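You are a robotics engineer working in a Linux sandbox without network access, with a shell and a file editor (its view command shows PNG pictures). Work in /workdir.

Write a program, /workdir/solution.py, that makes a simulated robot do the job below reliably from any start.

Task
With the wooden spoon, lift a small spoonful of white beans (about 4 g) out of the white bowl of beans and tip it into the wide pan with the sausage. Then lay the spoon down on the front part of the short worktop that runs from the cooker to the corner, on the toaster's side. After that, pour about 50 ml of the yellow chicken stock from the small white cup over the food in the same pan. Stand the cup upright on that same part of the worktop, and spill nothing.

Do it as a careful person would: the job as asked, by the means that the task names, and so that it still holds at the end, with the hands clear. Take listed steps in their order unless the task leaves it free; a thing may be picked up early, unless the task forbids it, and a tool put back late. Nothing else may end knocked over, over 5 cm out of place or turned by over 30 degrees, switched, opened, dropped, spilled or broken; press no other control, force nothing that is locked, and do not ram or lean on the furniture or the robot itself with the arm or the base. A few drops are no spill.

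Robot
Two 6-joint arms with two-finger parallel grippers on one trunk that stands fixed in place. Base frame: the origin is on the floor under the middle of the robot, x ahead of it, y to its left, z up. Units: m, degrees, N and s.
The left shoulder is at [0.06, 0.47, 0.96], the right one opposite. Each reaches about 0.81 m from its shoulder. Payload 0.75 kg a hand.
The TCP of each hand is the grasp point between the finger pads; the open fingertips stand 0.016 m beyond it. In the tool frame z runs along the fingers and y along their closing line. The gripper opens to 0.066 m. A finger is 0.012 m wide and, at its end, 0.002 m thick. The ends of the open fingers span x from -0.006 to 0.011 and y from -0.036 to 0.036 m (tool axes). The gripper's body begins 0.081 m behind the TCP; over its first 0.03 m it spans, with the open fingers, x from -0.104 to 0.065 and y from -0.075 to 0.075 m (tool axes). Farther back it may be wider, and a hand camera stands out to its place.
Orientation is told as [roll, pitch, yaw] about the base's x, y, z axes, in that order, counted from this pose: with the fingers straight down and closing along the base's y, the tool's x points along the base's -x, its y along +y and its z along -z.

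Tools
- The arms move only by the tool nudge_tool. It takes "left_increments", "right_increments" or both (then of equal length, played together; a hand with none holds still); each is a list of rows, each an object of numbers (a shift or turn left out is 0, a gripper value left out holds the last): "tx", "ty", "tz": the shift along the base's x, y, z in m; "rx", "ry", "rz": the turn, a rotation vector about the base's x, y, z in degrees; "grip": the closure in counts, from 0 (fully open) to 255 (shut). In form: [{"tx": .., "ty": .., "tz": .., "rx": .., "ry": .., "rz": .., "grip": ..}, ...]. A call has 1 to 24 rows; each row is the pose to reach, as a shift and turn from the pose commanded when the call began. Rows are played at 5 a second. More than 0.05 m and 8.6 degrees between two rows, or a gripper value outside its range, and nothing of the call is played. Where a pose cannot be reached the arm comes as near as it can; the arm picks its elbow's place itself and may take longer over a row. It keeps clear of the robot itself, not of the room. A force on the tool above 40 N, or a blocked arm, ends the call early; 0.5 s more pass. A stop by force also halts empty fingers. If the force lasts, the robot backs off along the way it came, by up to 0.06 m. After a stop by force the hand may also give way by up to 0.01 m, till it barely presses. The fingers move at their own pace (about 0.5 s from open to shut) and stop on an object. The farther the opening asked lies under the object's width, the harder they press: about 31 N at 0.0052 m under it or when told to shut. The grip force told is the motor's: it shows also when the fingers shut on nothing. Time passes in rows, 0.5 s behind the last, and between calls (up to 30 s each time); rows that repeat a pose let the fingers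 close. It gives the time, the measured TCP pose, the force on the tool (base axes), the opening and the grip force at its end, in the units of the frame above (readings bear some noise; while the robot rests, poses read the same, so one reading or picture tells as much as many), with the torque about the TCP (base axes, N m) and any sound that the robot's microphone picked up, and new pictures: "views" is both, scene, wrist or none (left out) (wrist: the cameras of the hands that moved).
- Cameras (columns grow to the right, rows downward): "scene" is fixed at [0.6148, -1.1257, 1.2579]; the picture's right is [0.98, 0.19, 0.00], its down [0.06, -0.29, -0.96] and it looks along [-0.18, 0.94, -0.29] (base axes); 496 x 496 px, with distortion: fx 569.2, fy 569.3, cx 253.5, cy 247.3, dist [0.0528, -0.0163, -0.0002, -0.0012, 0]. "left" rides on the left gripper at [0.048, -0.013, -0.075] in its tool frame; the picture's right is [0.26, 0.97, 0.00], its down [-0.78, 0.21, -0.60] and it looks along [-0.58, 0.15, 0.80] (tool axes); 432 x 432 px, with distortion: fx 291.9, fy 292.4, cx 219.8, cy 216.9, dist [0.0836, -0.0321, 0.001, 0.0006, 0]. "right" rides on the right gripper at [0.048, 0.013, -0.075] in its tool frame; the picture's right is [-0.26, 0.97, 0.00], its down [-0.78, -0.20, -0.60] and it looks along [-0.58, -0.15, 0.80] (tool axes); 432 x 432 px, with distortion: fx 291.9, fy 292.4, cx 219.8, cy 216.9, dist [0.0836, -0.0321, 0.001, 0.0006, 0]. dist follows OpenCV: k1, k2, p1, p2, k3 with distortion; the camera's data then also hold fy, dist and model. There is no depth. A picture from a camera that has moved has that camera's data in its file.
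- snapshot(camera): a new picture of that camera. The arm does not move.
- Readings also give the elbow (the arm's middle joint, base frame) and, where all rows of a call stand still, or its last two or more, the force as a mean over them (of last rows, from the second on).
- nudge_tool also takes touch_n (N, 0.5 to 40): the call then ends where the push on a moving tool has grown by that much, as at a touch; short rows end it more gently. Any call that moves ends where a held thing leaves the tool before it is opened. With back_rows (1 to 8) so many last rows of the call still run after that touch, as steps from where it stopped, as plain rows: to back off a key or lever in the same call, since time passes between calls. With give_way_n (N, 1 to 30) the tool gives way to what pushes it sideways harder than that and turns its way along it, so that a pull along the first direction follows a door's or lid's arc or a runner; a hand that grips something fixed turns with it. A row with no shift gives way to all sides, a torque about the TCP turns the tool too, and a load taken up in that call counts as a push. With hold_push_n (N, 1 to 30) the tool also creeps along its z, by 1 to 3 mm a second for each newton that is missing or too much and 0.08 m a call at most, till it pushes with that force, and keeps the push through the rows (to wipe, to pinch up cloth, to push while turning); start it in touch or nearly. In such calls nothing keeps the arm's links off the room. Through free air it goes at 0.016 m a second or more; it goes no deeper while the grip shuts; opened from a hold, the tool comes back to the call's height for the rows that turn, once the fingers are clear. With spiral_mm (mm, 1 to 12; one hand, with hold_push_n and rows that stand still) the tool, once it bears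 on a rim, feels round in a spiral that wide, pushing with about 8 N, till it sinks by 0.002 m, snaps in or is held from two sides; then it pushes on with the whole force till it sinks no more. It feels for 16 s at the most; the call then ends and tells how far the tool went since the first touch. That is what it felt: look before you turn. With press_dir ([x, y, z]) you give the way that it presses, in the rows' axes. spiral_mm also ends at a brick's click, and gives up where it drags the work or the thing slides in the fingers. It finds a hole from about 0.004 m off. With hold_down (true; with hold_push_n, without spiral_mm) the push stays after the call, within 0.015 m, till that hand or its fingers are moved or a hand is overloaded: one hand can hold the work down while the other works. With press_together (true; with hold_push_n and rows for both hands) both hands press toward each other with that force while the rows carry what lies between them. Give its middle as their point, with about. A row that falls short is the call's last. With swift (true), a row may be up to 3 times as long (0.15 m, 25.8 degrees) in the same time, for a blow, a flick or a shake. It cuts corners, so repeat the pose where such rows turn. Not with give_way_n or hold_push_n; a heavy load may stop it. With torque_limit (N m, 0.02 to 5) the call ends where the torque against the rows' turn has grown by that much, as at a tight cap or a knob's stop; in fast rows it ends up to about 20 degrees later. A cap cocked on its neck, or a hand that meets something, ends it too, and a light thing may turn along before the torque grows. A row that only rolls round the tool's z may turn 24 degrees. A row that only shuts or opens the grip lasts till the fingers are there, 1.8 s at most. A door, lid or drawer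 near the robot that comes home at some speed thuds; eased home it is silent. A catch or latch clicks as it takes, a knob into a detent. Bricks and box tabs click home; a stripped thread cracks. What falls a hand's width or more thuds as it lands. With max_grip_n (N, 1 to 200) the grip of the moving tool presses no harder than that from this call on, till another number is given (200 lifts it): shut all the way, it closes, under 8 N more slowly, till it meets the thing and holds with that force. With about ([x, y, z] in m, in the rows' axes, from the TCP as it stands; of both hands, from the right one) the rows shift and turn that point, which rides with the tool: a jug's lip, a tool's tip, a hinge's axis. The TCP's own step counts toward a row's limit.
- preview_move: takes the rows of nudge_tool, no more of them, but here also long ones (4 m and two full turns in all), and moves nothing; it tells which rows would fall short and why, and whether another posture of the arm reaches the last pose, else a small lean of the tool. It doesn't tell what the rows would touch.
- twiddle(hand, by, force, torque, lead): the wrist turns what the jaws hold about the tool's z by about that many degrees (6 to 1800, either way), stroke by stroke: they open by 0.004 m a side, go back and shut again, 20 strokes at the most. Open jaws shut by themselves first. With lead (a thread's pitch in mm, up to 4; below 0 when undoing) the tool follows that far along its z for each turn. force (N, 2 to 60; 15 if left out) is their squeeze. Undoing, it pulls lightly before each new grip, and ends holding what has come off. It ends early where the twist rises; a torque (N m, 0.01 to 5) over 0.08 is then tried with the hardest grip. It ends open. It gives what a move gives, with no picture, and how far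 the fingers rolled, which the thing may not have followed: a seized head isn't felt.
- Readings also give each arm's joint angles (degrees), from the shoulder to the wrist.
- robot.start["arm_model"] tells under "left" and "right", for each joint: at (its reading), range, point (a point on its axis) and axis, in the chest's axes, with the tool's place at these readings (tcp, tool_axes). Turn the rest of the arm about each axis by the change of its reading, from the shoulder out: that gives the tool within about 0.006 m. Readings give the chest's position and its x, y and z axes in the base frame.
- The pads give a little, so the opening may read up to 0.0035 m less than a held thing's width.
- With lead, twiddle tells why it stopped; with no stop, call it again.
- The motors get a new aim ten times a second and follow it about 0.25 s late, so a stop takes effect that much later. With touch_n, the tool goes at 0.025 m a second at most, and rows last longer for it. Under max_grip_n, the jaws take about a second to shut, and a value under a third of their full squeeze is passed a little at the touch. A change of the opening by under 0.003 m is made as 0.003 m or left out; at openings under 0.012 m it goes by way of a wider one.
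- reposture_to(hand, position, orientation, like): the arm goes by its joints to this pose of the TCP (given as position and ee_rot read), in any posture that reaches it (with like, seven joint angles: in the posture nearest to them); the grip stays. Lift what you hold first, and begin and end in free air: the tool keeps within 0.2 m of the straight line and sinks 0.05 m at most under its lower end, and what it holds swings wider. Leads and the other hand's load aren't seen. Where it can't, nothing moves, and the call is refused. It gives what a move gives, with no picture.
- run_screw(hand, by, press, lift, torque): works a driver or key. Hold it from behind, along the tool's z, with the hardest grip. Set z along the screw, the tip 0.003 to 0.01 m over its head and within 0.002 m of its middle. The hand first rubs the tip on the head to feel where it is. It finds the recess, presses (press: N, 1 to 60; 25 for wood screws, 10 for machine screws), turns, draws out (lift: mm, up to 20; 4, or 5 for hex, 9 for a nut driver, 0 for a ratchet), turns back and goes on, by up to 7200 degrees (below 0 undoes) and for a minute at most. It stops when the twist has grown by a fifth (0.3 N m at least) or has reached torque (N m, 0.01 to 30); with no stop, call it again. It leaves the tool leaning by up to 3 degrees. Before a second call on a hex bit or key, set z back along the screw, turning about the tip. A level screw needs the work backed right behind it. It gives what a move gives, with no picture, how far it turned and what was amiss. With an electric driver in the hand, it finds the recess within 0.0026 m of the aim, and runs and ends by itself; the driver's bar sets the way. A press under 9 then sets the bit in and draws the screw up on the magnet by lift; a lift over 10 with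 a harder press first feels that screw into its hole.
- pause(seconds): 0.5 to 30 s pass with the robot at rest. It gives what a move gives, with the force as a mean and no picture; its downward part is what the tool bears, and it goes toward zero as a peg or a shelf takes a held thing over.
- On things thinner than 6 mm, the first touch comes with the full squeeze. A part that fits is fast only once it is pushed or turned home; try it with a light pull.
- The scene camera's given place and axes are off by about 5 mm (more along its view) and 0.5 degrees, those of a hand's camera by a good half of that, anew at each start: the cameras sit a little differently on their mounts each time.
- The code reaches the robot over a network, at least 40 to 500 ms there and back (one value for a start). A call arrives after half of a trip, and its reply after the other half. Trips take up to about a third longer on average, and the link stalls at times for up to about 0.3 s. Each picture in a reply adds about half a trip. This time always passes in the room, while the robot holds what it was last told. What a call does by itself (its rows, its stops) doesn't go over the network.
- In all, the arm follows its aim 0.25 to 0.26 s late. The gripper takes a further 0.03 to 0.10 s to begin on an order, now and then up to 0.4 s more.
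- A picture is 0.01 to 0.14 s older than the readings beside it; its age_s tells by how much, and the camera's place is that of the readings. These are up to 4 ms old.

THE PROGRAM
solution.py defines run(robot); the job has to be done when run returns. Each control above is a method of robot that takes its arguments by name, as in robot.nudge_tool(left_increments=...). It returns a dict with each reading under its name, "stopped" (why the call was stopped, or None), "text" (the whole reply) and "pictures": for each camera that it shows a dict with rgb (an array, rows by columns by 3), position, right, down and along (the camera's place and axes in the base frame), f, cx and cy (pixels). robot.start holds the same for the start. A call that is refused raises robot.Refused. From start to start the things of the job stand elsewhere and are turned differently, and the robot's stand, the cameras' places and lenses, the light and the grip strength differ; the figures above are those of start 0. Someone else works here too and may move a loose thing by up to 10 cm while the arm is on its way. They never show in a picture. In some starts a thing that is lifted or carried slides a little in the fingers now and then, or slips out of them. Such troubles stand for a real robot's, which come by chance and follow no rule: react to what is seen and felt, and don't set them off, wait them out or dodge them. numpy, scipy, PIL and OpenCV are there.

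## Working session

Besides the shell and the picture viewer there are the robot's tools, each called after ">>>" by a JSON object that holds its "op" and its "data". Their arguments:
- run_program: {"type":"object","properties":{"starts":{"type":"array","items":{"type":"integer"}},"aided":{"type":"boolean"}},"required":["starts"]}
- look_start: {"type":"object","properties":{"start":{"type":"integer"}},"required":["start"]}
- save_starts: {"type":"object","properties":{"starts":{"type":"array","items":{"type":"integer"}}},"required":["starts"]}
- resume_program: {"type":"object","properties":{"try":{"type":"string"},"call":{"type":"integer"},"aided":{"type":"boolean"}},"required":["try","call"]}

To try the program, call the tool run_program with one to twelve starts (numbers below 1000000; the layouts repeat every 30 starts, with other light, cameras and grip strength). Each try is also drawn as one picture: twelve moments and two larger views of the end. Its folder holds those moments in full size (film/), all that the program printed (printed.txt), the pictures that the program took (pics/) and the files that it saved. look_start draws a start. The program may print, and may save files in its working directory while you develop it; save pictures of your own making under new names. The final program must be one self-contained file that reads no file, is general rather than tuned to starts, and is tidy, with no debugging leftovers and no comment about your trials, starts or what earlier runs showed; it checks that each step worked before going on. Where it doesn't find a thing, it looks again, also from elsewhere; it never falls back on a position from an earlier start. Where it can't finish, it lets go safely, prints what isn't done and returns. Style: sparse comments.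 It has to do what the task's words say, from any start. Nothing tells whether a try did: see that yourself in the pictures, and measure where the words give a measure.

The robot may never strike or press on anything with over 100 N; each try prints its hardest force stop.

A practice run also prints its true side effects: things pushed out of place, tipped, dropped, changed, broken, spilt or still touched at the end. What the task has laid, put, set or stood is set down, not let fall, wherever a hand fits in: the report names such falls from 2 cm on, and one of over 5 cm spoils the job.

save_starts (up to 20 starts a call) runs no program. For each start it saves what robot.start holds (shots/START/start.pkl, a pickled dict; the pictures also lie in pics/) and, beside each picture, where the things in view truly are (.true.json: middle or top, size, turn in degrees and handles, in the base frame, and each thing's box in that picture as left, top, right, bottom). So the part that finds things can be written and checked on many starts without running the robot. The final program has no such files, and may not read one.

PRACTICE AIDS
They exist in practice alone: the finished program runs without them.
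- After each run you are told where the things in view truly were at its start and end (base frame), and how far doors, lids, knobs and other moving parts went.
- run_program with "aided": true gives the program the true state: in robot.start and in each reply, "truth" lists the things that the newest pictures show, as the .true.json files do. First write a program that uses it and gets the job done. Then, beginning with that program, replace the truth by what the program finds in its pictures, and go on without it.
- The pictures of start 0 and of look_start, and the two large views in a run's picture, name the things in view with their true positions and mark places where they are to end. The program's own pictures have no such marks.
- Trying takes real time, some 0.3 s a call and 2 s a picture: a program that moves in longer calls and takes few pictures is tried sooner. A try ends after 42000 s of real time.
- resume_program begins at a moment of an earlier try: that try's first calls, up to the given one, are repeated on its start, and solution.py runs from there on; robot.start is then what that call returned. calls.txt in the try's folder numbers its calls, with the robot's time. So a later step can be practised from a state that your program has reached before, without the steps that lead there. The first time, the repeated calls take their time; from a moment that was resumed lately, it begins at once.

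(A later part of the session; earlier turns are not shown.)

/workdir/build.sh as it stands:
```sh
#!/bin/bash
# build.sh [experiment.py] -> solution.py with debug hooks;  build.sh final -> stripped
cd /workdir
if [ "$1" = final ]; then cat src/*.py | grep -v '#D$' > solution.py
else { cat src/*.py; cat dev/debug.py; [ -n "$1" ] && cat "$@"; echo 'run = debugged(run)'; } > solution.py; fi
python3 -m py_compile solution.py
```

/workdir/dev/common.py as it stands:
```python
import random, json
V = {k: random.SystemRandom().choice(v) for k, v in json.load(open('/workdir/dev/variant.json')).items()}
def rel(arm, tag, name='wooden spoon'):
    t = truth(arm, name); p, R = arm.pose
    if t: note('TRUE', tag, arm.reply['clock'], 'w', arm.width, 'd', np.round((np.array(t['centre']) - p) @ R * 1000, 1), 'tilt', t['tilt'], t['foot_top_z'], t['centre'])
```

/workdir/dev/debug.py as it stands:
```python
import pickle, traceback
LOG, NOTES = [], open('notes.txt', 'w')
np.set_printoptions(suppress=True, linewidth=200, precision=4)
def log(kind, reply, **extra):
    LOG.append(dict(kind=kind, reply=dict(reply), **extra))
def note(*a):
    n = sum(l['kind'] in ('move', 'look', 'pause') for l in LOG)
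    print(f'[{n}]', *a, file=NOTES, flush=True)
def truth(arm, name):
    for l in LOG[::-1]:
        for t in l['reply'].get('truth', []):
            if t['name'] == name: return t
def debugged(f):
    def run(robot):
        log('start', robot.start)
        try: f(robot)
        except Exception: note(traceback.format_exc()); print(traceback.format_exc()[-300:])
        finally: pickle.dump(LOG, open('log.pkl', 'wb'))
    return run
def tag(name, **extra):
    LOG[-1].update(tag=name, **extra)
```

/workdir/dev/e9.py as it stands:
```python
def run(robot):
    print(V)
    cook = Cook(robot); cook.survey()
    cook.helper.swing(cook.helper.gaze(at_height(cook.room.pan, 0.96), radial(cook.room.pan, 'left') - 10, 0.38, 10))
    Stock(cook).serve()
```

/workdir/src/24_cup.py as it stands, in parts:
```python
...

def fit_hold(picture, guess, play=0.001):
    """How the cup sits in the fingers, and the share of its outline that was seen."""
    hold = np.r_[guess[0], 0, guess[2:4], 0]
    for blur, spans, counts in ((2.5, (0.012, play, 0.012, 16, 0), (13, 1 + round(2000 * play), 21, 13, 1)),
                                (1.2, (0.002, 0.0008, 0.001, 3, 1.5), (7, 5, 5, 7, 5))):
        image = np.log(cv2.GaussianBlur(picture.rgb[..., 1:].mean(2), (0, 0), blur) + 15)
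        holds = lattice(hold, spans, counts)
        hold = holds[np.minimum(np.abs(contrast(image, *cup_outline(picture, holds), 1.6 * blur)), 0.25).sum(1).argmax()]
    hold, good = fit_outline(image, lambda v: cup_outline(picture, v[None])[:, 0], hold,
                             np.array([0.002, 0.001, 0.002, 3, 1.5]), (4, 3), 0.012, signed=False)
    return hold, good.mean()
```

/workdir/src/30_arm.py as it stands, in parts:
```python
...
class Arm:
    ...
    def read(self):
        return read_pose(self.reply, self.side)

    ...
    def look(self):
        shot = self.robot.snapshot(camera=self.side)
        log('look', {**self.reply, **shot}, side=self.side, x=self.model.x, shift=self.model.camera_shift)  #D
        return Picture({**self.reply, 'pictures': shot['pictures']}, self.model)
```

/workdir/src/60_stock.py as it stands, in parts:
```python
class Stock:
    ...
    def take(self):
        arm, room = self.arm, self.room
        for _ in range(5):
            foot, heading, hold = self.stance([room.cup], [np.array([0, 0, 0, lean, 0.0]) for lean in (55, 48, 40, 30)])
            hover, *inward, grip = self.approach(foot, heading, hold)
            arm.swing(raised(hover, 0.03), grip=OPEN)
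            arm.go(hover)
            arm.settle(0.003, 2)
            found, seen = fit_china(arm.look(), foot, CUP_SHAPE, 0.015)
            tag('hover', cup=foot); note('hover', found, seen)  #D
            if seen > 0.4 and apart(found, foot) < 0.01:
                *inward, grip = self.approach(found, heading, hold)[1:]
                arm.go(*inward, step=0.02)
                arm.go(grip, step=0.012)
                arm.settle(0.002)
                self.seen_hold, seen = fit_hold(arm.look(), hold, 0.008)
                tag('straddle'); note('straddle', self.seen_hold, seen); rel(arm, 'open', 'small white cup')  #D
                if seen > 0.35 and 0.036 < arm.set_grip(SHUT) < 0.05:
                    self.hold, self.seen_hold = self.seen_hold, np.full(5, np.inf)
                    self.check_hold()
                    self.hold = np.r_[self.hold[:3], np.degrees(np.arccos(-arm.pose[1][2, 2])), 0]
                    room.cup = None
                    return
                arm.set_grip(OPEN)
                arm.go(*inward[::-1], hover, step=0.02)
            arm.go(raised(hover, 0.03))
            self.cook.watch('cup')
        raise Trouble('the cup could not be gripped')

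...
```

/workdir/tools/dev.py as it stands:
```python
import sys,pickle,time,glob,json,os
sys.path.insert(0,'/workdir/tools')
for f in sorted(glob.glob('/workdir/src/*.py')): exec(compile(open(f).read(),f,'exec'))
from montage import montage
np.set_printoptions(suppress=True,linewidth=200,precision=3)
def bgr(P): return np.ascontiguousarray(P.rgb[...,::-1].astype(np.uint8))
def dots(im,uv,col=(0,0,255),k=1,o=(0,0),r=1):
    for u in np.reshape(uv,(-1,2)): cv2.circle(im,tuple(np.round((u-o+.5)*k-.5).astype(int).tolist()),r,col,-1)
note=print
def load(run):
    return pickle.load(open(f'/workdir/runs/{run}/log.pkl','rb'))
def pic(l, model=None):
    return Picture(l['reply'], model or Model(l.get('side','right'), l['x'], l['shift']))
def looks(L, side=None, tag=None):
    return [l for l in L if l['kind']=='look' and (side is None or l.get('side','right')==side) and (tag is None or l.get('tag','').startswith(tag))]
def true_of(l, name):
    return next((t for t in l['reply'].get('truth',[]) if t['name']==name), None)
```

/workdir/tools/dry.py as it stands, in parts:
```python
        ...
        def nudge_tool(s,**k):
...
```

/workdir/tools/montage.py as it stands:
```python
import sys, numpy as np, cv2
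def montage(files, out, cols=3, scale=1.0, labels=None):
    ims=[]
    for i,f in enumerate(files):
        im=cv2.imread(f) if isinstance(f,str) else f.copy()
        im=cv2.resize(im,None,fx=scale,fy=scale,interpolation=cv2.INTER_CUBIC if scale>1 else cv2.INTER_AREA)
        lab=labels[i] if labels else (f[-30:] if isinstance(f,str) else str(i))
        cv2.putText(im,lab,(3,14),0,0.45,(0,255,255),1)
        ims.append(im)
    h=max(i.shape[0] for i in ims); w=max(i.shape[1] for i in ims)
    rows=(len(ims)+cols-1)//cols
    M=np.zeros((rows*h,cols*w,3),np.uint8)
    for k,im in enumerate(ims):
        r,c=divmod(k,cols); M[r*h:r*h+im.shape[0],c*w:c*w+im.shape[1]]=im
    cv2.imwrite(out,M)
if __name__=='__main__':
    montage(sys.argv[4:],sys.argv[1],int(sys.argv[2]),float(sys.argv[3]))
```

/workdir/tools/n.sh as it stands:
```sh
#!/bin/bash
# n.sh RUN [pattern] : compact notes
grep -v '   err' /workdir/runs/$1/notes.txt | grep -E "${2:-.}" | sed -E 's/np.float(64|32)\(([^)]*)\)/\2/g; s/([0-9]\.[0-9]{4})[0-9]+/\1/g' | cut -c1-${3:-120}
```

>>> {"op": "run_program", "data": {"starts": [2,0,4], "aided": true}}

```text
start 2: the program ran to its end; ended at 50 s after 32 calls; force stops 0; side effects: none; picture: runs/014_start2/film.png
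truly, at the start (base frame, m): wooden spoon middle [0.352, -0.352, 0.92], turned 93.0 degrees; bean bowl middle [0.478, -0.553, 0.95], turned -88.0 degrees; saute pan middle [0.405, 0.054, 0.967], turned -154.0 degrees; short worktop top [0.47, -0.39, 0.914], turned -90.0 degrees; small white cup middle [0.493, -0.28, 0.95], turned -60.0 degrees; phone middle [0.375, 0.695, 0.918], turned -72.0 degrees; toaster cancel button middle [0.595, -0.468, 0.952], slid to -0.0 (shut 0.0, open 0.002); saucepan middle [0.626, 0.52, 0.992], turned 142.0 degrees; salt pig middle [0.651, -0.249, 0.973], turned -108.0 degrees; toaster browning dial middle [0.583, -0.527, 0.952], turned to 100.0 degrees (shut 0.0, open 250.0)
truly, at the end (base frame, m): wooden spoon middle [0.352, -0.352, 0.92], turned 93.0 degrees; bean bowl middle [0.478, -0.553, 0.95], turned -88.0 degrees; saute pan middle [0.405, 0.054, 0.967], turned -154.0 degrees; short worktop top [0.47, -0.39, 0.914], turned -90.0 degrees; small white cup middle [0.493, -0.28, 0.95], turned -60.0 degrees; salt pig middle [0.651, -0.249, 0.973], turned -108.0 degrees; cube salt shaker middle [0.676, -0.333, 0.933], turned -86.0 degrees; gadget drawer middle [0.521, -0.368, 0.786], slid to 0.0 (shut 0.0, open 0.38); cube pepper shaker middle [0.68, -0.372, 0.933], turned -81.0 degrees; toaster cancel button middle [0.595, -0.468, 0.952], slid to -0.0 (shut 0.0, open 0.002); toaster browning dial middle [0.583, -0.527, 0.952], turned to 100.0 degrees (shut 0.0, open 250.0); toaster lever middle [0.696, -0.512, 1.04], slid to -0.0 (shut 0.0, open 0.076); oil bottle middle [0.805, -0.212, 1.021], turned -90.0 degrees; toaster middle [0.727, -0.517, 1.009], turned -98.0 degrees; oil bottle stopper middle [0.805, -0.212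, 1.14], turned -90.0 degrees; pepper mill middle [0.875, -0.295, 0.995], turned -90.0 degrees
truly, parts that move: toaster cancel button slides from 0 (shut) to 2 (open) mm: -0 at the start, -0 to -0 on the way, -0 at the end; toaster browning dial turns from 0 (shut) to 250 (open) degrees: 100 at the start, 100 to 100 on the way, 100 at the end; gadget drawer slides from 0 (shut) to 380 (open) mm: 0 at the start, 0 to 0 on the way, 0 at the end; toaster lever slides from 0 (shut) to 76 (open) mm: -0 at the start, -0 to -0 on the way, -0 at the end
{'extra': 0, 'rate': 2.0}
Value=np.nan) for side in (1, -1))
                             ^^^^^^^^^^^^^^^^^^^
cv2.error: OpenCV(4.12.0) /io/opencv/modules/imgproc/src/imgwarp.cpp:1713: error: (-215:Assertion failed) dst.cols < SHRT_MAX && dst.rows < SHRT_MAX && src.cols < SHRT_MAX && src.rows < SHRT_MAX in function 'remap'

start 0: the program ran to its end; ended at 45 s after 31 calls; force stops 0; side effects: none; picture: runs/014_start0/film.png
truly, at the start (base frame, m): wooden spoon middle [0.402, -0.352, 0.92], turned 93.0 degrees; bean bowl middle [0.532, -0.484, 0.95], turned 83.0 degrees; saute pan middle [0.455, 0.054, 0.967], turned -154.0 degrees; short worktop top [0.52, -0.39, 0.914], turned -90.0 degrees; small white cup middle [0.509, -0.331, 0.95], turned -128.0 degrees; phone middle [0.425, 0.695, 0.918], turned -72.0 degrees
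truly, at the end (base frame, m): wooden spoon middle [0.402, -0.352, 0.92], turned 93.0 degrees; bean bowl middle [0.532, -0.484, 0.95], turned 83.0 degrees; saute pan middle [0.455, 0.054, 0.967], turned -154.0 degrees; short worktop top [0.52, -0.39, 0.914], turned -90.0 degrees; small white cup middle [0.509, -0.331, 0.95], turned -128.0 degrees; cube salt shaker middle [0.726, -0.333, 0.933], turned -86.0 degrees; salt pig middle [0.701, -0.249, 0.973], turned -108.0 degrees; toaster browning dial middle [0.633, -0.527, 0.952], turned to 100.0 degrees (shut 0.0, open 250.0); toaster lever middle [0.746, -0.512, 1.04], slid to -0.0 (shut 0.0, open 0.076); toaster middle [0.777, -0.517, 1.009], turned -98.0 degrees; pepper mill middle [0.925, -0.295, 0.995], turned -90.0 degrees
truly, parts that move: toaster cancel button slides from 0 (shut) to 2 (open) mm: -0 at the start, -0 to -0 on the way, -0 at the end; toaster browning dial turns from 0 (shut) to 250 (open) degrees: 100 at the start, 100 to 100 on the way, 100 at the end; gadget drawer slides from 0 (shut) to 380 (open) mm: 0 at the start, 0 to 0 on the way, 0 at the end; toaster lever slides from 0 (shut) to 76 (open) mm: -0 at the start, -0 to -0 on the way, -0 at the end
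{'extra': 0, 'rate': 2.0}
Value=np.nan) for side in (1, -1))
                             ^^^^^^^^^^^^^^^^^^^
cv2.error: OpenCV(4.12.0) /io/opencv/modules/imgproc/src/imgwarp.cpp:1713: error: (-215:Assertion failed) dst.cols < SHRT_MAX && dst.rows < SHRT_MAX && src.cols < SHRT_MAX && src.rows < SHRT_MAX in function 'remap'

start 4: the program ran to its end; ended at 51 s after 33 calls; force stops 0; side effects: none; picture: runs/014_start4/film.png
truly, at the start (base frame, m): wooden spoon middle [0.352, -0.402, 0.92], turned 93.0 degrees; bean bowl middle [0.478, -0.49, 0.95], turned -90.0 degrees; saute pan middle [0.316, -0.006, 0.967], turned -171.0 degrees; short worktop top [0.47, -0.44, 0.914], turned -90.0 degrees; small white cup middle [0.499, -0.281, 0.95], turned -155.0 degrees; phone middle [0.375, 0.645, 0.918], turned -72.0 degrees; saucepan middle [0.626, 0.47, 0.992], turned 142.0 degrees; toaster cancel button middle [0.595, -0.518, 0.952], slid to -0.0 (shut 0.0, open 0.002)
truly, at the end (base frame, m): wooden spoon middle [0.352, -0.402, 0.92], turned 93.0 degrees; bean bowl middle [0.478, -0.49, 0.95], turned -90.0 degrees; saute pan middle [0.316, -0.006, 0.967], turned -171.0 degrees; small white cup middle [0.499, -0.281, 0.95], turned -155.0 degrees; salt pig middle [0.651, -0.299, 0.973], turned -108.0 degrees; cube salt shaker middle [0.676, -0.383, 0.933], turned -86.0 degrees; gadget drawer middle [0.521, -0.418, 0.786], slid to 0.0 (shut 0.0, open 0.38); cube pepper shaker middle [0.68, -0.422, 0.933], turned -81.0 degrees; toaster cancel button middle [0.595, -0.518, 0.952], slid to -0.0 (shut 0.0, open 0.002); oil bottle middle [0.805, -0.262, 1.021], turned -90.0 degrees; toaster browning dial middle [0.583, -0.577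, 0.952], turned to 100.0 degrees (shut 0.0, open 250.0); toaster lever middle [0.696, -0.562, 1.04], slid to -0.0 (shut 0.0, open 0.076); oil bottle stopper middle [0.805, -0.262, 1.14], turned -90.0 degrees; toaster middle [0.727, -0.567, 1.009], turned -98.0 degrees; microwave time dial middle [0.54, 0.15, 1.487], turned to 0.0 degrees (shut 0.0, open 240.0); front right ring knob middle [0.832, -0.036, 1.135], turned to 0.0 degrees (shut 0.0, open 165.0)
truly, parts that move: toaster cancel button slides from 0 (shut) to 2 (open) mm: -0 at the start, -0 to -0 on the way, -0 at the end; toaster browning dial turns from 0 (shut) to 250 (open) degrees: 100 at the start, 100 to 100 on the way, 100 at the end; gadget drawer slides from 0 (shut) to 380 (open) mm: 0 at the start, 0 to 0 on the way, 0 at the end; toaster lever slides from 0 (shut) to 76 (open) mm: -0 at the start, -0 to -0 on the way, -0 at the end; front right ring knob turns from 0 (shut) to 165 (open) degrees: 0 at the start, 0 to 0 on the way, 0 at the end; microwave time dial turns from 0 (shut) to 240 (open) degrees: 0 at the start, 0 to 0 on the way, 0 at the end
{'extra': 0, 'rate': 2.0}
Value=np.nan) for side in (1, -1))
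                             ^^^^^^^^^^^^^^^^^^^
cv2.error: OpenCV(4.12.0) /io/opencv/modules/imgproc/src/imgwarp.cpp:1713: error: (-215:Assertion failed) dst.cols < SHRT_MAX && dst.rows < SHRT_MAX && src.cols < SHRT_MAX && src.rows < SHRT_MAX in function 'remap'
```

```bash
cd /workdir && python3 - <<'E'
s=open('/workdir/src/24_cup.py').read()
s=s.replace("def fit_hold(picture, guess, play=0.001):","def fit_hold(picture, guess, standing=False):")
a=s.index("    for blur, spans, counts in"); b=s.index("        image = np.log(")
s=s[:a]+'''    coarse = ((0.01, 0.007, 0.005, 0, 0), (11, 15, 11, 1, 1)) if standing else ((0.012, 0.001, 0.012, 16, 0), (13, 3, 21, 13, 1))
    for blur, spans, counts in ((2.5, *coarse), (1.2, (0.002, 0.0008, 0.001, 3, 1.5), (7, 5, 5, 7, 5))):
'''+s[b:]
open('/workdir/src/24_cup.py','w').write(s)
s=open('/workdir/src/60_stock.py').read()
s=s.replace("fit_hold(arm.look(), hold, 0.008)","fit_hold(arm.look(), hold, True)")
open('/workdir/src/60_stock.py','w').write(s)
s=open('/workdir/dev/debug.py').read()
s=s.replace("print(traceback.format_exc()[-300:])","print('CRASH', traceback.format_exc()[-120:])")
open('/workdir/dev/debug.py','w').write(s)
E
for s in 0 2 4; do tools/n.sh 014_start$s 'model|hover|stance|GAUGE|stopped' 200; done; ./build.sh dev/common.py dev/e9.py; python3 - <<'E'
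exec(open('/workdir/tools/dev.py').read())
l=looks(load('014_start0'),'right')[-1]; print(fit_hold(pic(l),[0,0,0,55,0],True))
E
```

```text
[14] model 8 [ 0.0195 -0.434  -1.6077  0.7604 -2.4309 -0.1988 -0.2021 -0.002   0.0008 -0.0016 -0.0025] (0.3490, -0.1439)
[23] GAUGE [0.0157, 0.0172]
[25] stance 0.02 [ 0.5093 -0.3366  0.914 ] -32 [ 0.  0.  0. 55.  0.]
[28] hover [ 0.509  -0.3364  0.914 ] 0.6444
[14] model 8 [ 0.094  -0.2559  1.5829  1.4912 -1.4387  0.0714 -0.3061 -0.0021  0.0022 -0.0009 -0.0006] (0.2990, -0.1339)
[23] GAUGE [0.0099, 0.0112]
[25] stance 0.02 [ 0.4868 -0.2748  0.914 ] -32 [ 0.  0.  0. 55.  0.]
[29] hover [ 0.4857 -0.2744  0.914 ] 0.6111
[14] model 8 [-0.1446  0.147  -3.5719 -0.3038 -4.0568  0.0396  0.2009 -0.0022  0.001  -0.0018 -0.0013] (0.2990, -0.1959)
[23] GAUGE [0.0137, 0.0140]
[25] stance 0.02 [ 0.5013 -0.2935  0.914 ] -32 [ 0.  0.  0. 55.  0.]
[29] hover [ 0.5016 -0.2926  0.914 ] 0.6333
(array([ 0.   ,  0.001,  0.   , 56.163, -1.27 ]), np.float64(0.725))
```

>>> {"op": "run_program", "data": {"starts": [2], "aided": true}}

```text
start 2: the program ran to its end; ended at 55 s after 34 calls; force stops 0; side effects: spilled 7 ml or g; something was spilt; picture: runs/015_start2/film.png
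truly, at the start (base frame, m): wooden spoon middle [0.352, -0.352, 0.92], turned 93.0 degrees; bean bowl middle [0.478, -0.553, 0.95], turned -88.0 degrees; saute pan middle [0.405, 0.054, 0.967], turned -154.0 degrees; short worktop top [0.47, -0.39, 0.914], turned -90.0 degrees; small white cup middle [0.493, -0.28, 0.95], turned -60.0 degrees; phone middle [0.375, 0.695, 0.918], turned -72.0 degrees; toaster cancel button middle [0.595, -0.468, 0.952], slid to -0.0 (shut 0.0, open 0.002); saucepan middle [0.626, 0.52, 0.992], turned 142.0 degrees; salt pig middle [0.651, -0.249, 0.973], turned -108.0 degrees; toaster browning dial middle [0.583, -0.527, 0.952], turned to 100.0 degrees (shut 0.0, open 250.0)
truly, at the end (base frame, m): wooden spoon middle [0.352, -0.352, 0.92], turned 93.0 degrees; bean bowl middle [0.478, -0.553, 0.95], turned -88.0 degrees; saute pan middle [0.405, 0.054, 0.967], turned -154.0 degrees; short worktop top [0.47, -0.39, 0.914], turned -90.0 degrees; small white cup middle [0.5, -0.288, 0.95], turned -65.0 degrees; salt pig middle [0.651, -0.249, 0.973], turned -108.0 degrees; cube salt shaker middle [0.676, -0.333, 0.933], turned -86.0 degrees; cube pepper shaker middle [0.68, -0.372, 0.933], turned -81.0 degrees; toaster cancel button middle [0.595, -0.468, 0.952], slid to -0.0 (shut 0.0, open 0.002); gadget drawer middle [0.521, -0.368, 0.786], slid to 0.0 (shut 0.0, open 0.38); toaster browning dial middle [0.583, -0.527, 0.952], turned to 100.0 degrees (shut 0.0, open 250.0); toaster lever middle [0.696, -0.512, 1.04], slid to -0.0 (shut 0.0, open 0.076); oil bottle middle [0.805, -0.212, 1.021], turned -90.0 degrees; toaster middle [0.727, -0.517, 1.009], turned -98.0 degrees; oil bottle stopper middle [0.805, -0.212,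 1.14], turned -90.0 degrees; pepper mill middle [0.875, -0.295, 0.995], turned -90.0 degrees
truly, parts that move: toaster cancel button slides from 0 (shut) to 2 (open) mm: -0 at the start, -0 to -0 on the way, -0 at the end; toaster browning dial turns from 0 (shut) to 250 (open) degrees: 100 at the start, 100 to 100 on the way, 100 at the end; gadget drawer slides from 0 (shut) to 380 (open) mm: 0 at the start, 0 to 0 on the way, 0 at the end; toaster lever slides from 0 (shut) to 76 (open) mm: -0 at the start, -0 to -0 on the way, -0 at the end
{'extra': 0, 'rate': 2.0}
CRASH run_path>.Lost: stopped in row 6 (right hand): the held thing left the tool; the commanded pose is now the measured one
```

```bash
cd /workdir && tail -22 runs/015_start2/notes.txt | cut -c1-190 | head -14; python3 - <<'E'
exec(open('/workdir/tools/dev.py').read())
L=load('015_start2')
print([l for l in L if l['kind']=='move'][-1]['reply']['text'][-700:])
E
ls runs/015_start2/film; tail -5 runs/015_start2/calls.txt
```

```text
[33] PLAN final 64.93600231808944 off 0.015000000000000005 heading -10.0 [np.float64(1.012), np.float64(1.0), np.float64(0.986)]
[34] stopped: stopped in row 6 (right hand): the held thing left the tool; the commanded pose is now the measured one []
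[34] Traceback (most recent call last):
  File "solution.py", line 1123, in run
    try: f(robot)
         ~^^^^^^^
  File "solution.py", line 1138, in run
    Stock(cook).serve()
    ~~~~~~~~~~~~~~~~~^^
  File "solution.py", line 1101, in serve
    self.pour(depth, final)
    ~~~~~~~~~^^^^^^^^^^^^^^
  File "solution.py", line 1049, in pour
    arm.go(self.upright(), step=0.015)
left_width: 0.0661
left_finger_force: 0.0
left_joint angles: [39.3, 9.9, 0.0, 51.1, 3.2, 106.9, -11.2]
left_elbow: [0.1452, 0.3999, 1.2451]
right_position: [0.5035, -0.2743, 1.0366]
right_ee_rot: [1.7, -55.9, -8.1]
right_wrist_force: [1.2, 0.5, -0.1]
right_torque: [-0.04, -0.06, 0.05]
right_width: 0.0
right_finger_force: 26.1
right_joint angles: [37.4, 2.3, 0.0, 109.0, -61.9, 40.2, 84.0]
right_elbow: [0.117, -0.427, 1.2569]
right joints allow a turn about the tool's z of: [90.0, -260.0]
chest position: [-0.0001, -0.0001, 0.96]
chest axes: [[1.0, 0.0, 0.0], [0.0, 1.0, 0.0], [0.0, 0.0, 1.0]]
stopped in row 6 (right hand): the held thing left the tool; the commanded pose is now the measured one
00_0s.png
01_6s.png
02_13s.png
03_13s.png
04_20s.png
05_27s.png
06_33s.png
07_40s.png
08_47s.png
09_47s.png
10_55s.png
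11_55s.png
30 48.5 s nudge_tool
31 48.8 s snapshot
32 50.7 s nudge_tool
33 51.1 s snapshot
34 54.6 s nudge_tool
```

```bash
cd /workdir && tools/n.sh 015_start2 'straddle|hold|TRUE|hover' 190; python3 - <<'E'
exec(open('/workdir/tools/dev.py').read())
L=load('015_start2')
for l in [l for l in L if l['kind']=='move'][-3:]: r=l['reply']; print(r['clock'],r['right_width'],r['right_finger_force'],r['right_wrist_force'],r['right_position'],r['right_ee_rot'],r['right_joint angles'])
ims=[bgr(pic(l))[::-1,::-1].copy() for l in looks(L,'right')[-2:]]
ims+=[cv2.resize(cv2.imread(f'/workdir/runs/015_start2/film/{n}.png')[100:300,220:420],(432,432)) for n in('10_55s',)]
montage(ims,'/workdir/view/a.png',3,0.9)
E
```

```text
[28] hover [ 0.4858 -0.2745  0.914 ] 0.6222
[31] straddle [ 0.0011  0.0001  0.0012 55.3052 -0.3067] 0.75
[31] TRUE open 48.5 w 0.0661 d [ 8.3 -4.3 -3.4] tilt 0 [0.914, 0.986] [0.493, -0.28, 0.95]
[33] hold [ 0.0004 -0.0015  0.0015 55.2721 -0.4339] 0.7375
[33] TRUE held 50.7 w 0.0434 d [ 8.3 -6.6 -3.9] tilt 0 [0.914, 0.986] [0.493, -0.282, 0.95]
48.5 0.0661 0.1 [-11.6, -7.3, 1.6] [0.5015, -0.2737, 0.9543] [1.7, -55.5, -7.3] [37.3, 9.4, 0.0, 117.1, -80.5, 34.4, 107.1]
50.7 0.0434 33.4 [-11.9, -7.5, -0.1] [0.5022, -0.2735, 0.9541] [1.9, -55.5, -7.6] [37.2, 9.6, 0.0, 117.0, -80.4, 34.4, 107.2]
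54.6 0.0 26.1 [1.2, 0.5, -0.1] [0.5035, -0.2743, 1.0366] [1.7, -55.9, -8.1] [37.4, 2.3, 0.0, 109.0, -61.9, 40.2, 84.0]
```

View /workdir/view/a.png

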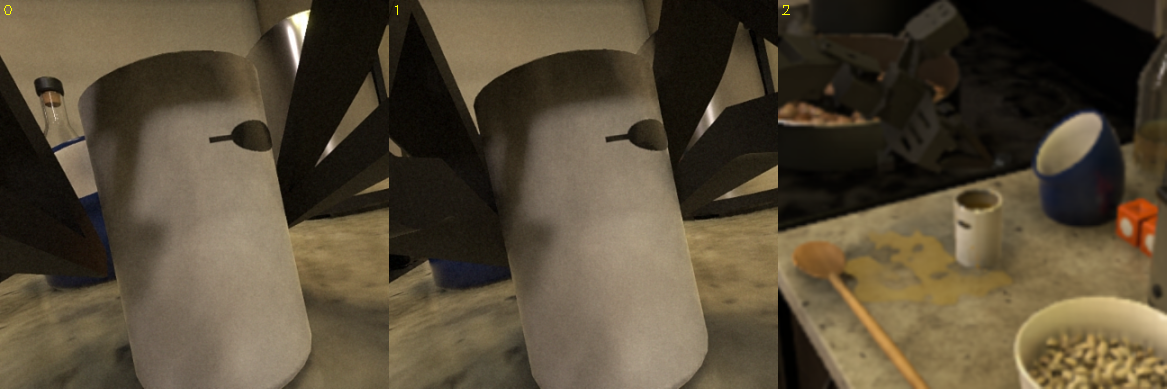

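>>> {"op": "run_program", "data": {"starts": [0,3,4,7,14], "aided": true}}

```text
start 0: the program ran to its end; ended at 58 s after 37 calls; force stops 0; side effects: small cup tipped; spilled 45 ml or g; small cup was dropped, not set down; something was spilt; picture: runs/016_start0/film.png
truly, at the start (base frame, m): wooden spoon middle [0.402, -0.352, 0.92], turned 93.0 degrees; bean bowl middle [0.532, -0.484, 0.95], turned 83.0 degrees; saute pan middle [0.455, 0.054, 0.967], turned -154.0 degrees; short worktop top [0.52, -0.39, 0.914], turned -90.0 degrees; small white cup middle [0.509, -0.331, 0.95], turned -128.0 degrees; phone middle [0.425, 0.695, 0.918], turned -72.0 degrees
truly, at the end (base frame, m): wooden spoon middle [0.403, -0.354, 0.92], turned 93.0 degrees; bean bowl middle [0.532, -0.484, 0.95], turned 83.0 degrees; saute pan middle [0.449, 0.071, 0.967], turned -156.0 degrees; small white cup middle [0.355, -0.173, 0.938], turned 93.0 degrees; salt pig middle [0.701, -0.249, 0.973], turned -108.0 degrees; rear right ring knob middle [0.882, 0.088, 1.135], turned to 0.0 degrees (shut 0.0, open 165.0); oven dial middle [0.88, 0.184, 1.135], turned to 0.0 degrees (shut 0.0, open 260.0)
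truly, parts that move: toaster cancel button slides from 0 (shut) to 2 (open) mm: -0 at the start, -0 to -0 on the way, -0 at the end; toaster browning dial turns from 0 (shut) to 250 (open) degrees: 100 at the start, 100 to 100 on the way, 100 at the end; gadget drawer slides from 0 (shut) to 380 (open) mm: 0 at the start, 0 to 0 on the way, 0 at the end; toaster lever slides from 0 (shut) to 76 (open) mm: -0 at the start, -0 to -0 on the way, -0 at the end; rear right ring knob turns from 0 (shut) to 165 (open) degrees: 0 at the start, 0 to 0 on the way, 0 at the end; oven dial turns from 0 (shut) to 260 (open) degrees: 0 at the start, 0 to 0 on the way, 0 at the end
{'extra': 0, 'rate': 2.0}
CRASH un_path>.Lost: stopped in row 19 (right hand): the held thing left the tool; the commanded pose is now the measured one

start 3: the program ran to its end; ended at 54 s after 37 calls; force stops 0; side effects: small cup tipped; spilled 72 ml or g; small cup was dropped, not set down; something was spilt; picture: runs/016_start3/film.png
truly, at the start (base frame, m): wooden spoon middle [0.352, -0.352, 0.92], turned 93.0 degrees; bean bowl middle [0.478, -0.44, 0.95], turned -90.0 degrees; saute pan middle [0.405, 0.054, 0.967], turned -154.0 degrees; short worktop top [0.47, -0.39, 0.914], turned -90.0 degrees; small white cup middle [0.525, -0.265, 0.95], turned 1.0 degrees; phone middle [0.375, 0.695, 0.918], turned -72.0 degrees; toaster cancel button middle [0.595, -0.468, 0.952], slid to -0.0 (shut 0.0, open 0.002); saucepan middle [0.626, 0.52, 0.992], turned 142.0 degrees; toaster browning dial middle [0.583, -0.527, 0.952], turned to 100.0 degrees (shut 0.0, open 250.0)
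truly, at the end (base frame, m): wooden spoon middle [0.352, -0.352, 0.92], turned 93.0 degrees; bean bowl middle [0.478, -0.44, 0.95], turned -90.0 degrees; saute pan middle [0.405, 0.054, 0.967], turned -154.0 degrees; small white cup middle [0.574, -0.393, 0.939], turned -87.0 degrees; salt pig middle [0.653, -0.248, 0.973], turned -108.0 degrees; cube salt shaker middle [0.676, -0.333, 0.933], turned -86.0 degrees; cube pepper shaker middle [0.68, -0.372, 0.933], turned -81.0 degrees; toaster cancel button middle [0.595, -0.468, 0.952], slid to -0.0 (shut 0.0, open 0.002); oil bottle middle [0.805, -0.212, 1.021], turned -90.0 degrees; gadget drawer middle [0.521, -0.368, 0.786], slid to 0.0 (shut 0.0, open 0.38); toaster browning dial middle [0.583, -0.527, 0.952], turned to 100.0 degrees (shut 0.0, open 250.0); oil bottle stopper middle [0.805, -0.212, 1.14], turned -90.0 degrees; toaster lever middle [0.696, -0.512, 1.04], slid to -0.0 (shut 0.0, open 0.076); toaster middle [0.727, -0.517, 1.009], turned -98.0 degrees; pepper mill middle [0.875, -0.295, 0.995], turned -90.0 degrees; microwave time dial middle [0.54, 0.2, 1.487], turned to 0.0 degrees (shut 0.0, open 240.0)
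truly, parts that move: toaster cancel button slides from 0 (shut) to 2 (open) mm: -0 at the start, -0 to -0 on the way, -0 at the end; toaster browning dial turns from 0 (shut) to 250 (open) degrees: 100 at the start, 100 to 100 on the way, 100 at the end; gadget drawer slides from 0 (shut) to 380 (open) mm: 0 at the start, 0 to 0 on the way, 0 at the end; toaster lever slides from 0 (shut) to 76 (open) mm: -0 at the start, -0 to -0 on the way, -0 at the end; microwave start button slides from 0 (shut) to 2 (open) mm: -0 at the start, -0 to -0 on the way, -0 at the end; microwave stop button slides from 0 (shut) to 2 (open) mm: -0 at the start, -0 to -0 on the way, -0 at the end; microwave time dial turns from 0 (shut) to 240 (open) degrees: 0 at the start, 0 to 0 on the way, 0 at the end
{'extra': 0, 'rate': 2.0}
CRASH run_path>.Lost: stopped in row 1 (right hand): the held thing left the tool; the commanded pose is now the measured one

start 4: the program ran to its end; ended at 114 s after 73 calls; force stops 0; side effects: spilled 4 ml or g; something was spilt; picture: runs/016_start4/film.png
truly, at the start (base frame, m): wooden spoon middle [0.352, -0.402, 0.92], turned 93.0 degrees; bean bowl middle [0.478, -0.49, 0.95], turned -90.0 degrees; saute pan middle [0.316, -0.006, 0.967], turned -171.0 degrees; short worktop top [0.47, -0.44, 0.914], turned -90.0 degrees; small white cup middle [0.499, -0.281, 0.95], turned -155.0 degrees; phone middle [0.375, 0.645, 0.918], turned -72.0 degrees; saucepan middle [0.626, 0.47, 0.992], turned 142.0 degrees; toaster cancel button middle [0.595, -0.518, 0.952], slid to -0.0 (shut 0.0, open 0.002)
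truly, at the end (base frame, m): wooden spoon middle [0.352, -0.402, 0.92], turned 93.0 degrees; bean bowl middle [0.478, -0.49, 0.95], turned -90.0 degrees; saute pan middle [0.316, -0.006, 0.967], turned -171.0 degrees; short worktop top [0.47, -0.44, 0.914], turned -90.0 degrees; small white cup middle [0.469, -0.308, 0.95], turned -173.0 degrees; salt pig middle [0.651, -0.299, 0.973], turned -108.0 degrees; cube salt shaker middle [0.676, -0.383, 0.933], turned -86.0 degrees; toaster cancel button middle [0.595, -0.518, 0.952], slid to -0.0 (shut 0.0, open 0.002); cube pepper shaker middle [0.68, -0.422, 0.933], turned -81.0 degrees; gadget drawer middle [0.521, -0.418, 0.786], slid to 0.0 (shut 0.0, open 0.38); toaster browning dial middle [0.583, -0.577, 0.952], turned to 100.0 degrees (shut 0.0, open 250.0); toaster lever middle [0.696, -0.562, 1.04], slid to -0.0 (shut 0.0, open 0.076); oil bottle middle [0.805, -0.262, 1.021], turned -90.0 degrees; oil bottle stopper middle [0.805, -0.262, 1.14], turned -90.0 degrees; microwave time dial middle [0.54, 0.15, 1.487], turned to 0.0 degrees (shut 0.0, open 240.0); toaster middle [0.727, -0.567, 1.009], turned -98.0 degrees
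truly, parts that move: toaster cancel button slides from 0 (shut) to 2 (open) mm: -0 at the start, -0 to -0 on the way, -0 at the end; toaster browning dial turns from 0 (shut) to 250 (open) degrees: 100 at the start, 100 to 100 on the way, 100 at the end; gadget drawer slides from 0 (shut) to 380 (open) mm: 0 at the start, 0 to 0 on the way, 0 at the end; toaster lever slides from 0 (shut) to 76 (open) mm: -0 at the start, -0 to -0 on the way, -0 at the end; front right ring knob turns from 0 (shut) to 165 (open) degrees: 0 at the start, 0 to 0 on the way, 0 at the end; rear right ring knob turns from 0 (shut) to 165 (open) degrees: 0 at the start, 0 to 0 on the way, 0 at the end; microwave time dial turns from 0 (shut) to 240 (open) degrees: 0 at the start, 0 to 0 on the way, 0 at the end
{'extra': 0, 'rate': 2.0}

start 7: the program ran to its end; ended at 120 s after 83 calls; force stops 0; side effects: spilled 5 ml or g; something was spilt; picture: runs/016_start7/film.png
truly, at the start (base frame, m): wooden spoon middle [0.336, -0.402, 0.92], turned 96.0 degrees; bean bowl middle [0.48, -0.483, 0.95], turned 100.0 degrees; saute pan middle [0.405, 0.054, 0.967], turned -154.0 degrees; short worktop top [0.47, -0.39, 0.914], turned -90.0 degrees; small white cup middle [0.503, -0.285, 0.95], turned -152.0 degrees; phone middle [0.375, 0.695, 0.918], turned -72.0 degrees; toaster cancel button middle [0.595, -0.468, 0.952], slid to -0.0 (shut 0.0, open 0.002); salt pig middle [0.651, -0.249, 0.973], turned -108.0 degrees; saucepan middle [0.626, 0.52, 0.992], turned 142.0 degrees; toaster browning dial middle [0.583, -0.527, 0.952], turned to 100.0 degrees (shut 0.0, open 250.0)
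truly, at the end (base frame, m): wooden spoon middle [0.336, -0.402, 0.92], turned 96.0 degrees; bean bowl middle [0.48, -0.483, 0.95], turned 100.0 degrees; saute pan middle [0.405, 0.054, 0.967], turned -154.0 degrees; small white cup middle [0.474, -0.256, 0.95], turned -150.0 degrees; salt pig middle [0.651, -0.249, 0.973], turned -108.0 degrees; cube salt shaker middle [0.676, -0.333, 0.933], turned -86.0 degrees; toaster cancel button middle [0.595, -0.468, 0.952], slid to -0.0 (shut 0.0, open 0.002); toaster browning dial middle [0.583, -0.527, 0.952], turned to 100.0 degrees (shut 0.0, open 250.0); toaster lever middle [0.696, -0.512, 1.04], slid to -0.0 (shut 0.0, open 0.076); oil bottle middle [0.805, -0.212, 1.021], turned -90.0 degrees; oil bottle stopper middle [0.805, -0.212, 1.14], turned -90.0 degrees; toaster middle [0.727, -0.517, 1.009], turned -98.0 degrees; pepper mill middle [0.875, -0.295, 0.995], turned -90.0 degrees
truly, parts that move: toaster cancel button slides from 0 (shut) to 2 (open) mm: -0 at the start, -0 to -0 on the way, -0 at the end; toaster browning dial turns from 0 (shut) to 250 (open) degrees: 100 at the start, 100 to 100 on the way, 100 at the end; toaster lever slides from 0 (shut) to 76 (open) mm: -0 at the start, -0 to -0 on the way, -0 at the end; gadget drawer slides from 0 (shut) to 380 (open) mm: 0 at the start, 0 to 0 on the way, 0 at the end; rear right ring knob turns from 0 (shut) to 165 (open) degrees: 0 at the start, 0 to 0 on the way, 0 at the end; front right ring knob turns from 0 (shut) to 165 (open) degrees: 0 at the start, 0 to 0 on the way, 0 at the end; oven dial turns from 0 (shut) to 260 (open) degrees: 0 at the start, 0 to 0 on the way, 0 at the end
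{'extra': 0, 'rate': 2.0}

start 14: the program ran to its end; ended at 61 s after 45 calls; force stops 0; side effects: small cup tipped; spilled 75 ml or g; small cup was dropped, not set down; something was spilt; picture: runs/016_start14/film.png
truly, at the start (base frame, m): wooden spoon middle [0.352, -0.402, 0.92], turned 93.0 degrees; bean bowl middle [0.473, -0.486, 0.95], turned -89.0 degrees; saute pan middle [0.404, 0.004, 0.967], turned -154.0 degrees; short worktop top [0.47, -0.44, 0.914], turned -90.0 degrees; small white cup middle [0.497, -0.352, 0.95], turned -61.0 degrees; phone middle [0.375, 0.645, 0.918], turned -72.0 degrees; saucepan middle [0.626, 0.47, 0.992], turned 142.0 degrees
truly, at the end (base frame, m): wooden spoon middle [0.352, -0.402, 0.92], turned 93.0 degrees; bean bowl middle [0.473, -0.486, 0.95], turned -89.0 degrees; saute pan middle [0.404, 0.004, 0.967], turned -154.0 degrees; small white cup middle [0.56, -0.339, 0.939], turned -78.0 degrees; salt pig middle [0.651, -0.299, 0.973], turned -108.0 degrees; cube salt shaker middle [0.676, -0.383, 0.933], turned -86.0 degrees; toaster cancel button middle [0.595, -0.518, 0.952], slid to -0.0 (shut 0.0, open 0.002); cube pepper shaker middle [0.68, -0.422, 0.933], turned -81.0 degrees; toaster browning dial middle [0.583, -0.577, 0.952], turned to 100.0 degrees (shut 0.0, open 250.0); gadget drawer middle [0.521, -0.418, 0.786], slid to 0.0 (shut 0.0, open 0.38); toaster lever middle [0.696, -0.562, 1.04], slid to -0.0 (shut 0.0, open 0.076); toaster middle [0.727, -0.567, 1.009], turned -98.0 degrees; oil bottle middle [0.805, -0.262, 1.021], turned -90.0 degrees; oil bottle stopper middle [0.805, -0.262, 1.14], turned -90.0 degrees; microwave time dial middle [0.54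, 0.15, 1.487], turned to 0.0 degrees (shut 0.0, open 240.0); pepper mill middle [0.875, -0.345, 0.995], turned -90.0 degrees
truly, parts that move: toaster cancel button slides from 0 (shut) to 2 (open) mm: -0 at the start, -0 to -0 on the way, -0 at the end; toaster browning dial turns from 0 (shut) to 250 (open) degrees: 100 at the start, 100 to 100 on the way, 100 at the end; gadget drawer slides from 0 (shut) to 380 (open) mm: 0 at the start, 0 to 0 on the way, 0 at the end; toaster lever slides from 0 (shut) to 76 (open) mm: -0 at the start, -0 to -0 on the way, -0 at the end; microwave start button slides from 0 (shut) to 2 (open) mm: -0 at the start, -0 to -0 on the way, -0 at the end; microwave stop button slides from 0 (shut) to 2 (open) mm: -0 at the start, -0 to -0 on the way, -0 at the end; microwave time dial turns from 0 (shut) to 240 (open) degrees: 0 at the start, 0 to 0 on the way, 0 at the end; oven dial turns from 0 (shut) to 260 (open) degrees: 0 at the start, 0 to 0 on the way, 0 at the end
{'extra': 0, 'rate': 2.0}
CRASH run_path>.Lost: stopped in row 7 (right hand): the held thing left the tool; the commanded pose is now the measured one
```

```bash
cd /workdir && for s in 0 3 14 7 4; do echo == $s; tools/n.sh 016_start$s 'TRUE (held|down|free)|stopped|PLAN|RESULT' 150 | sed -E 's/\] \[0.*//; s/; the commanded.*//' | head -20; done
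```

```text
== 0
[34] TRUE held 48.3 w 0.0429 d [ 14.9   4.5 -11.7] tilt 0 [0.914, 0.986
[34] PLAN final 69.2194 off 0.07 heading -10.0 [1.025, 1.03, 1.034]
[36] TRUE held 51.6 w 0.0435 d [41.5  4.6  5.7] tilt 1 [0.975, 1.048
[37] stopped: stopped in row 19 (right hand): the held thing left the tool
    raise (Lost if 'left the tool' in stopped else Trouble)(stopped)
<run_path>.Lost: stopped in row 19 (right hand): the held thing left the tool
== 3
[34] TRUE held 48.5 w 0.0425 d [ 15.1  15.9 -11.7] tilt 0 [0.914, 0.986
[34] PLAN final 67.6895 off 0.0199 heading -10.0 [1.012, 1.0, 0.986]
[36] TRUE held 51.9 w 0.0437 d [65.2 11.7 77.7] tilt 74 [0.905, 0.987
[37] stopped: stopped in row 1 (right hand): the held thing left the tool
    raise (Lost if 'left the tool' in stopped else Trouble)(stopped)
<run_path>.Lost: stopped in row 1 (right hand): the held thing left the tool
== 14
[44] TRUE held 57.5 w 0.0415 d [ 23.5  -7.8 -23.6] tilt 1 [0.914, 0.987
[44] PLAN final 67.0344 off 0.0049 heading -10.0 [1.012, 1.0, 0.989]
[45] stopped: stopped in row 7 (right hand): the held thing left the tool
    raise (Lost if 'left the tool' in stopped else Trouble)(stopped)
<run_path>.Lost: stopped in row 7 (right hand): the held thing left the tool
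== 7
[35] TRUE held 47.5 w 0.0432 d [11.2  4.7 -6.7] tilt 0 [0.914, 0.986
[35] PLAN final 70.3496 off 0.0150 heading -10.0 [1.012, 1.0, 0.987]
[37] TRUE held 50.7 w 0.0432 d [10.   5.6 -6.8] tilt 0 [1.006, 1.079
[39] TRUE held 56.7 w 0.0432 d [10.6  2.2 -5.7] tilt 1 [1.006, 1.078
[41] TRUE held 56.7 w 0.0432 d [10.6  2.2 -5.7] tilt 1 [1.006, 1.079
[44] TRUE held 62.3 w 0.0432 d [11.3  0.9 -5.8] tilt 32 [0.948, 1.043
[47] TRUE held 67.5 w 0.0431 d [11.4 -0.5 -5.5] tilt 61 [0.944, 1.035
[50] TRUE held 70.6 w 0.0431 d [11.2 -0.3 -5.4] tilt 70 [0.957, 1.042
[54] TRUE held 78.1 w 0.0426 d [12.3  0.4 -6.9] tilt 1 [1.007, 1.08
[57] TRUE held 84.9 w 0.0426 d [12.1  4.5 -7.5] tilt 4 [1.024, 1.1
[59] TRUE held 87.5 w 0.0426 d [12.2  3.6 -7.6] tilt 3 [0.949, 1.024
[63] TRUE held 91.5 w 0.0426 d [12.4  3.4 -8.3] tilt 2 [0.918, 0.992
[64] TRUE down 94.0 w 0.0426 d [12.5  3.6 -7.7] tilt 2 [0.914, 0.989
[65] TRUE free 95.7 w 0.0656 d [12.7  3.3 -6.5] tilt 0 [0.914, 0.986
[82] RESULT 49.7941
== 4
[34] TRUE held 51.8 w 0.0432 d [ 15.6   8.8 -13.8] tilt 0 [0.914, 0.986
[34] PLAN final 68.4223 off 0.0 heading -50.0 [1.012, 1.0, 0.985]
[36] TRUE held 55.2 w 0.0432 d [ 14.9   9.4 -14.3] tilt 1 [1.005, 1.078
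[38] TRUE held 60.7 w 0.0432 d [ 18.1   8.8 -15. ] tilt 1 [1.007, 1.08
[40] TRUE held 60.7 w 0.0432 d [ 18.1   8.8 -15. ] tilt 1 [1.007, 1.08
[44] TRUE held 67.8 w 0.0432 d [ 21.7   7.5 -10.6] tilt 22 [0.947, 1.037
[48] TRUE held 74.7 w 0.0432 d [21.9  3.3 -4.2] tilt 56 [0.948, 1.041
[51] TRUE held 78.3 w 0.0432 d [21.7  2.9 -2.7] tilt 66 [0.945, 1.033
[55] TRUE held 86.9 w 0.0432 d [ 18.8   8.6 -15.6] tilt 3 [1.0, 1.075
[58] TRUE held 93.7 w 0.0432 d [ 17.5   6.5 -15.4] tilt 3 [1.016, 1.091
[60] TRUE held 96.5 w 0.0432 d [ 17.6   6.3 -15.9] tilt 2 [0.945, 1.02
[63] TRUE held 99.8 w 0.0432 d [ 17.5   6.4 -16.4] tilt 3 [0.919, 0.994
[64] TRUE down 102.3 w 0.0432 d [ 16.9   6.5 -16.2] tilt 2 [0.914, 0.988
[65] TRUE free 104.0 w 0.0661 d [ 16.2   5.9 -15.4] tilt 0 [0.914, 0.986
[72] RESULT 44.2905
```

```bash
cd /workdir && cat > dev/r1.py <<'E'
def run(robot):
    for k in range(12):
        r = robot.nudge_tool(right_increments=[dict(tz=0.01)]); log('move', r)
        t = truth(None, 'small white cup')
        note(r['clock'], r['right_position'][2], r['right_width'], r['right_finger_force'], r['right_wrist_force'], t and (t['centre'], t['tilt']), r['stopped'])
        if r['stopped']: break
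    for k in range(10):
        r = robot.nudge_tool(right_increments=[dict(ty=0.01 * i * (-1) ** k) for i in range(1, 8)]); log('move', r)
        t = truth(None, 'small white cup')
        note(r['clock'], r['right_position'][2], r['right_width'], r['right_finger_force'], r['right_wrist_force'], t and (t['centre'], t['tilt']), r['stopped'])
        if r['stopped']: break
E
./build.sh dev/common.py dev/r1.py
```

```text
(no output)
```

>>> {"op": "resume_program", "data": {"try": "015_start2", "call": 33, "aided": true}}

```text
start 2: the program ran to its end; ended at 86 s after 22 calls; force stops 0; side effects: small cup is still touched; something was spilt; picture: runs/017_start2/film.png
truly, at the start (base frame, m): wooden spoon middle [0.352, -0.352, 0.92], turned 93.0 degrees; bean bowl middle [0.478, -0.553, 0.95], turned -88.0 degrees; saute pan middle [0.405, 0.054, 0.967], turned -154.0 degrees; short worktop top [0.47, -0.39, 0.914], turned -90.0 degrees; small white cup middle [0.493, -0.28, 0.95], turned -60.0 degrees; phone middle [0.375, 0.695, 0.918], turned -72.0 degrees; toaster cancel button middle [0.595, -0.468, 0.952], slid to -0.0 (shut 0.0, open 0.002); saucepan middle [0.626, 0.52, 0.992], turned 142.0 degrees; salt pig middle [0.651, -0.249, 0.973], turned -108.0 degrees; toaster browning dial middle [0.583, -0.527, 0.952], turned to 100.0 degrees (shut 0.0, open 250.0)
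truly, at the end (base frame, m): wooden spoon middle [0.352, -0.352, 0.92], turned 93.0 degrees; bean bowl middle [0.478, -0.553, 0.95], turned -88.0 degrees; saute pan middle [0.405, 0.054, 0.967], turned -154.0 degrees; short worktop top [0.47, -0.39, 0.914], turned -90.0 degrees; small white cup middle [0.502, -0.274, 1.025], turned -69.0 degrees; salt pig middle [0.651, -0.249, 0.973], turned -108.0 degrees; cube salt shaker middle [0.676, -0.333, 0.933], turned -86.0 degrees; cube pepper shaker middle [0.68, -0.372, 0.933], turned -81.0 degrees; toaster cancel button middle [0.595, -0.468, 0.952], slid to -0.0 (shut 0.0, open 0.002); toaster browning dial middle [0.583, -0.527, 0.952], turned to 100.0 degrees (shut 0.0, open 250.0); gadget drawer middle [0.521, -0.368, 0.786], slid to 0.0 (shut 0.0, open 0.38); toaster lever middle [0.696, -0.512, 1.04], slid to -0.0 (shut 0.0, open 0.076); oil bottle middle [0.805, -0.212, 1.021], turned -90.0 degrees; oil bottle stopper middle [0.805, -0.212, 1.14], turned -90.0 degrees; toaster middle [0.727, -0.517, 1.009], turned -98.0 degrees; pepper mill middle [0.875, -0.295, 0.995], turned -90.0 degrees
truly, parts that move: toaster cancel button slides from 0 (shut) to 2 (open) mm: -0 at the start, -0 to -0 on the way, -0 at the end; toaster browning dial turns from 0 (shut) to 250 (open) degrees: 100 at the start, 100 to 100 on the way, 100 at the end; gadget drawer slides from 0 (shut) to 380 (open) mm: 0 at the start, 0 to 0 on the way, 0 at the end; toaster lever slides from 0 (shut) to 76 (open) mm: -0 at the start, -0 to -0 on the way, -0 at the end
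```

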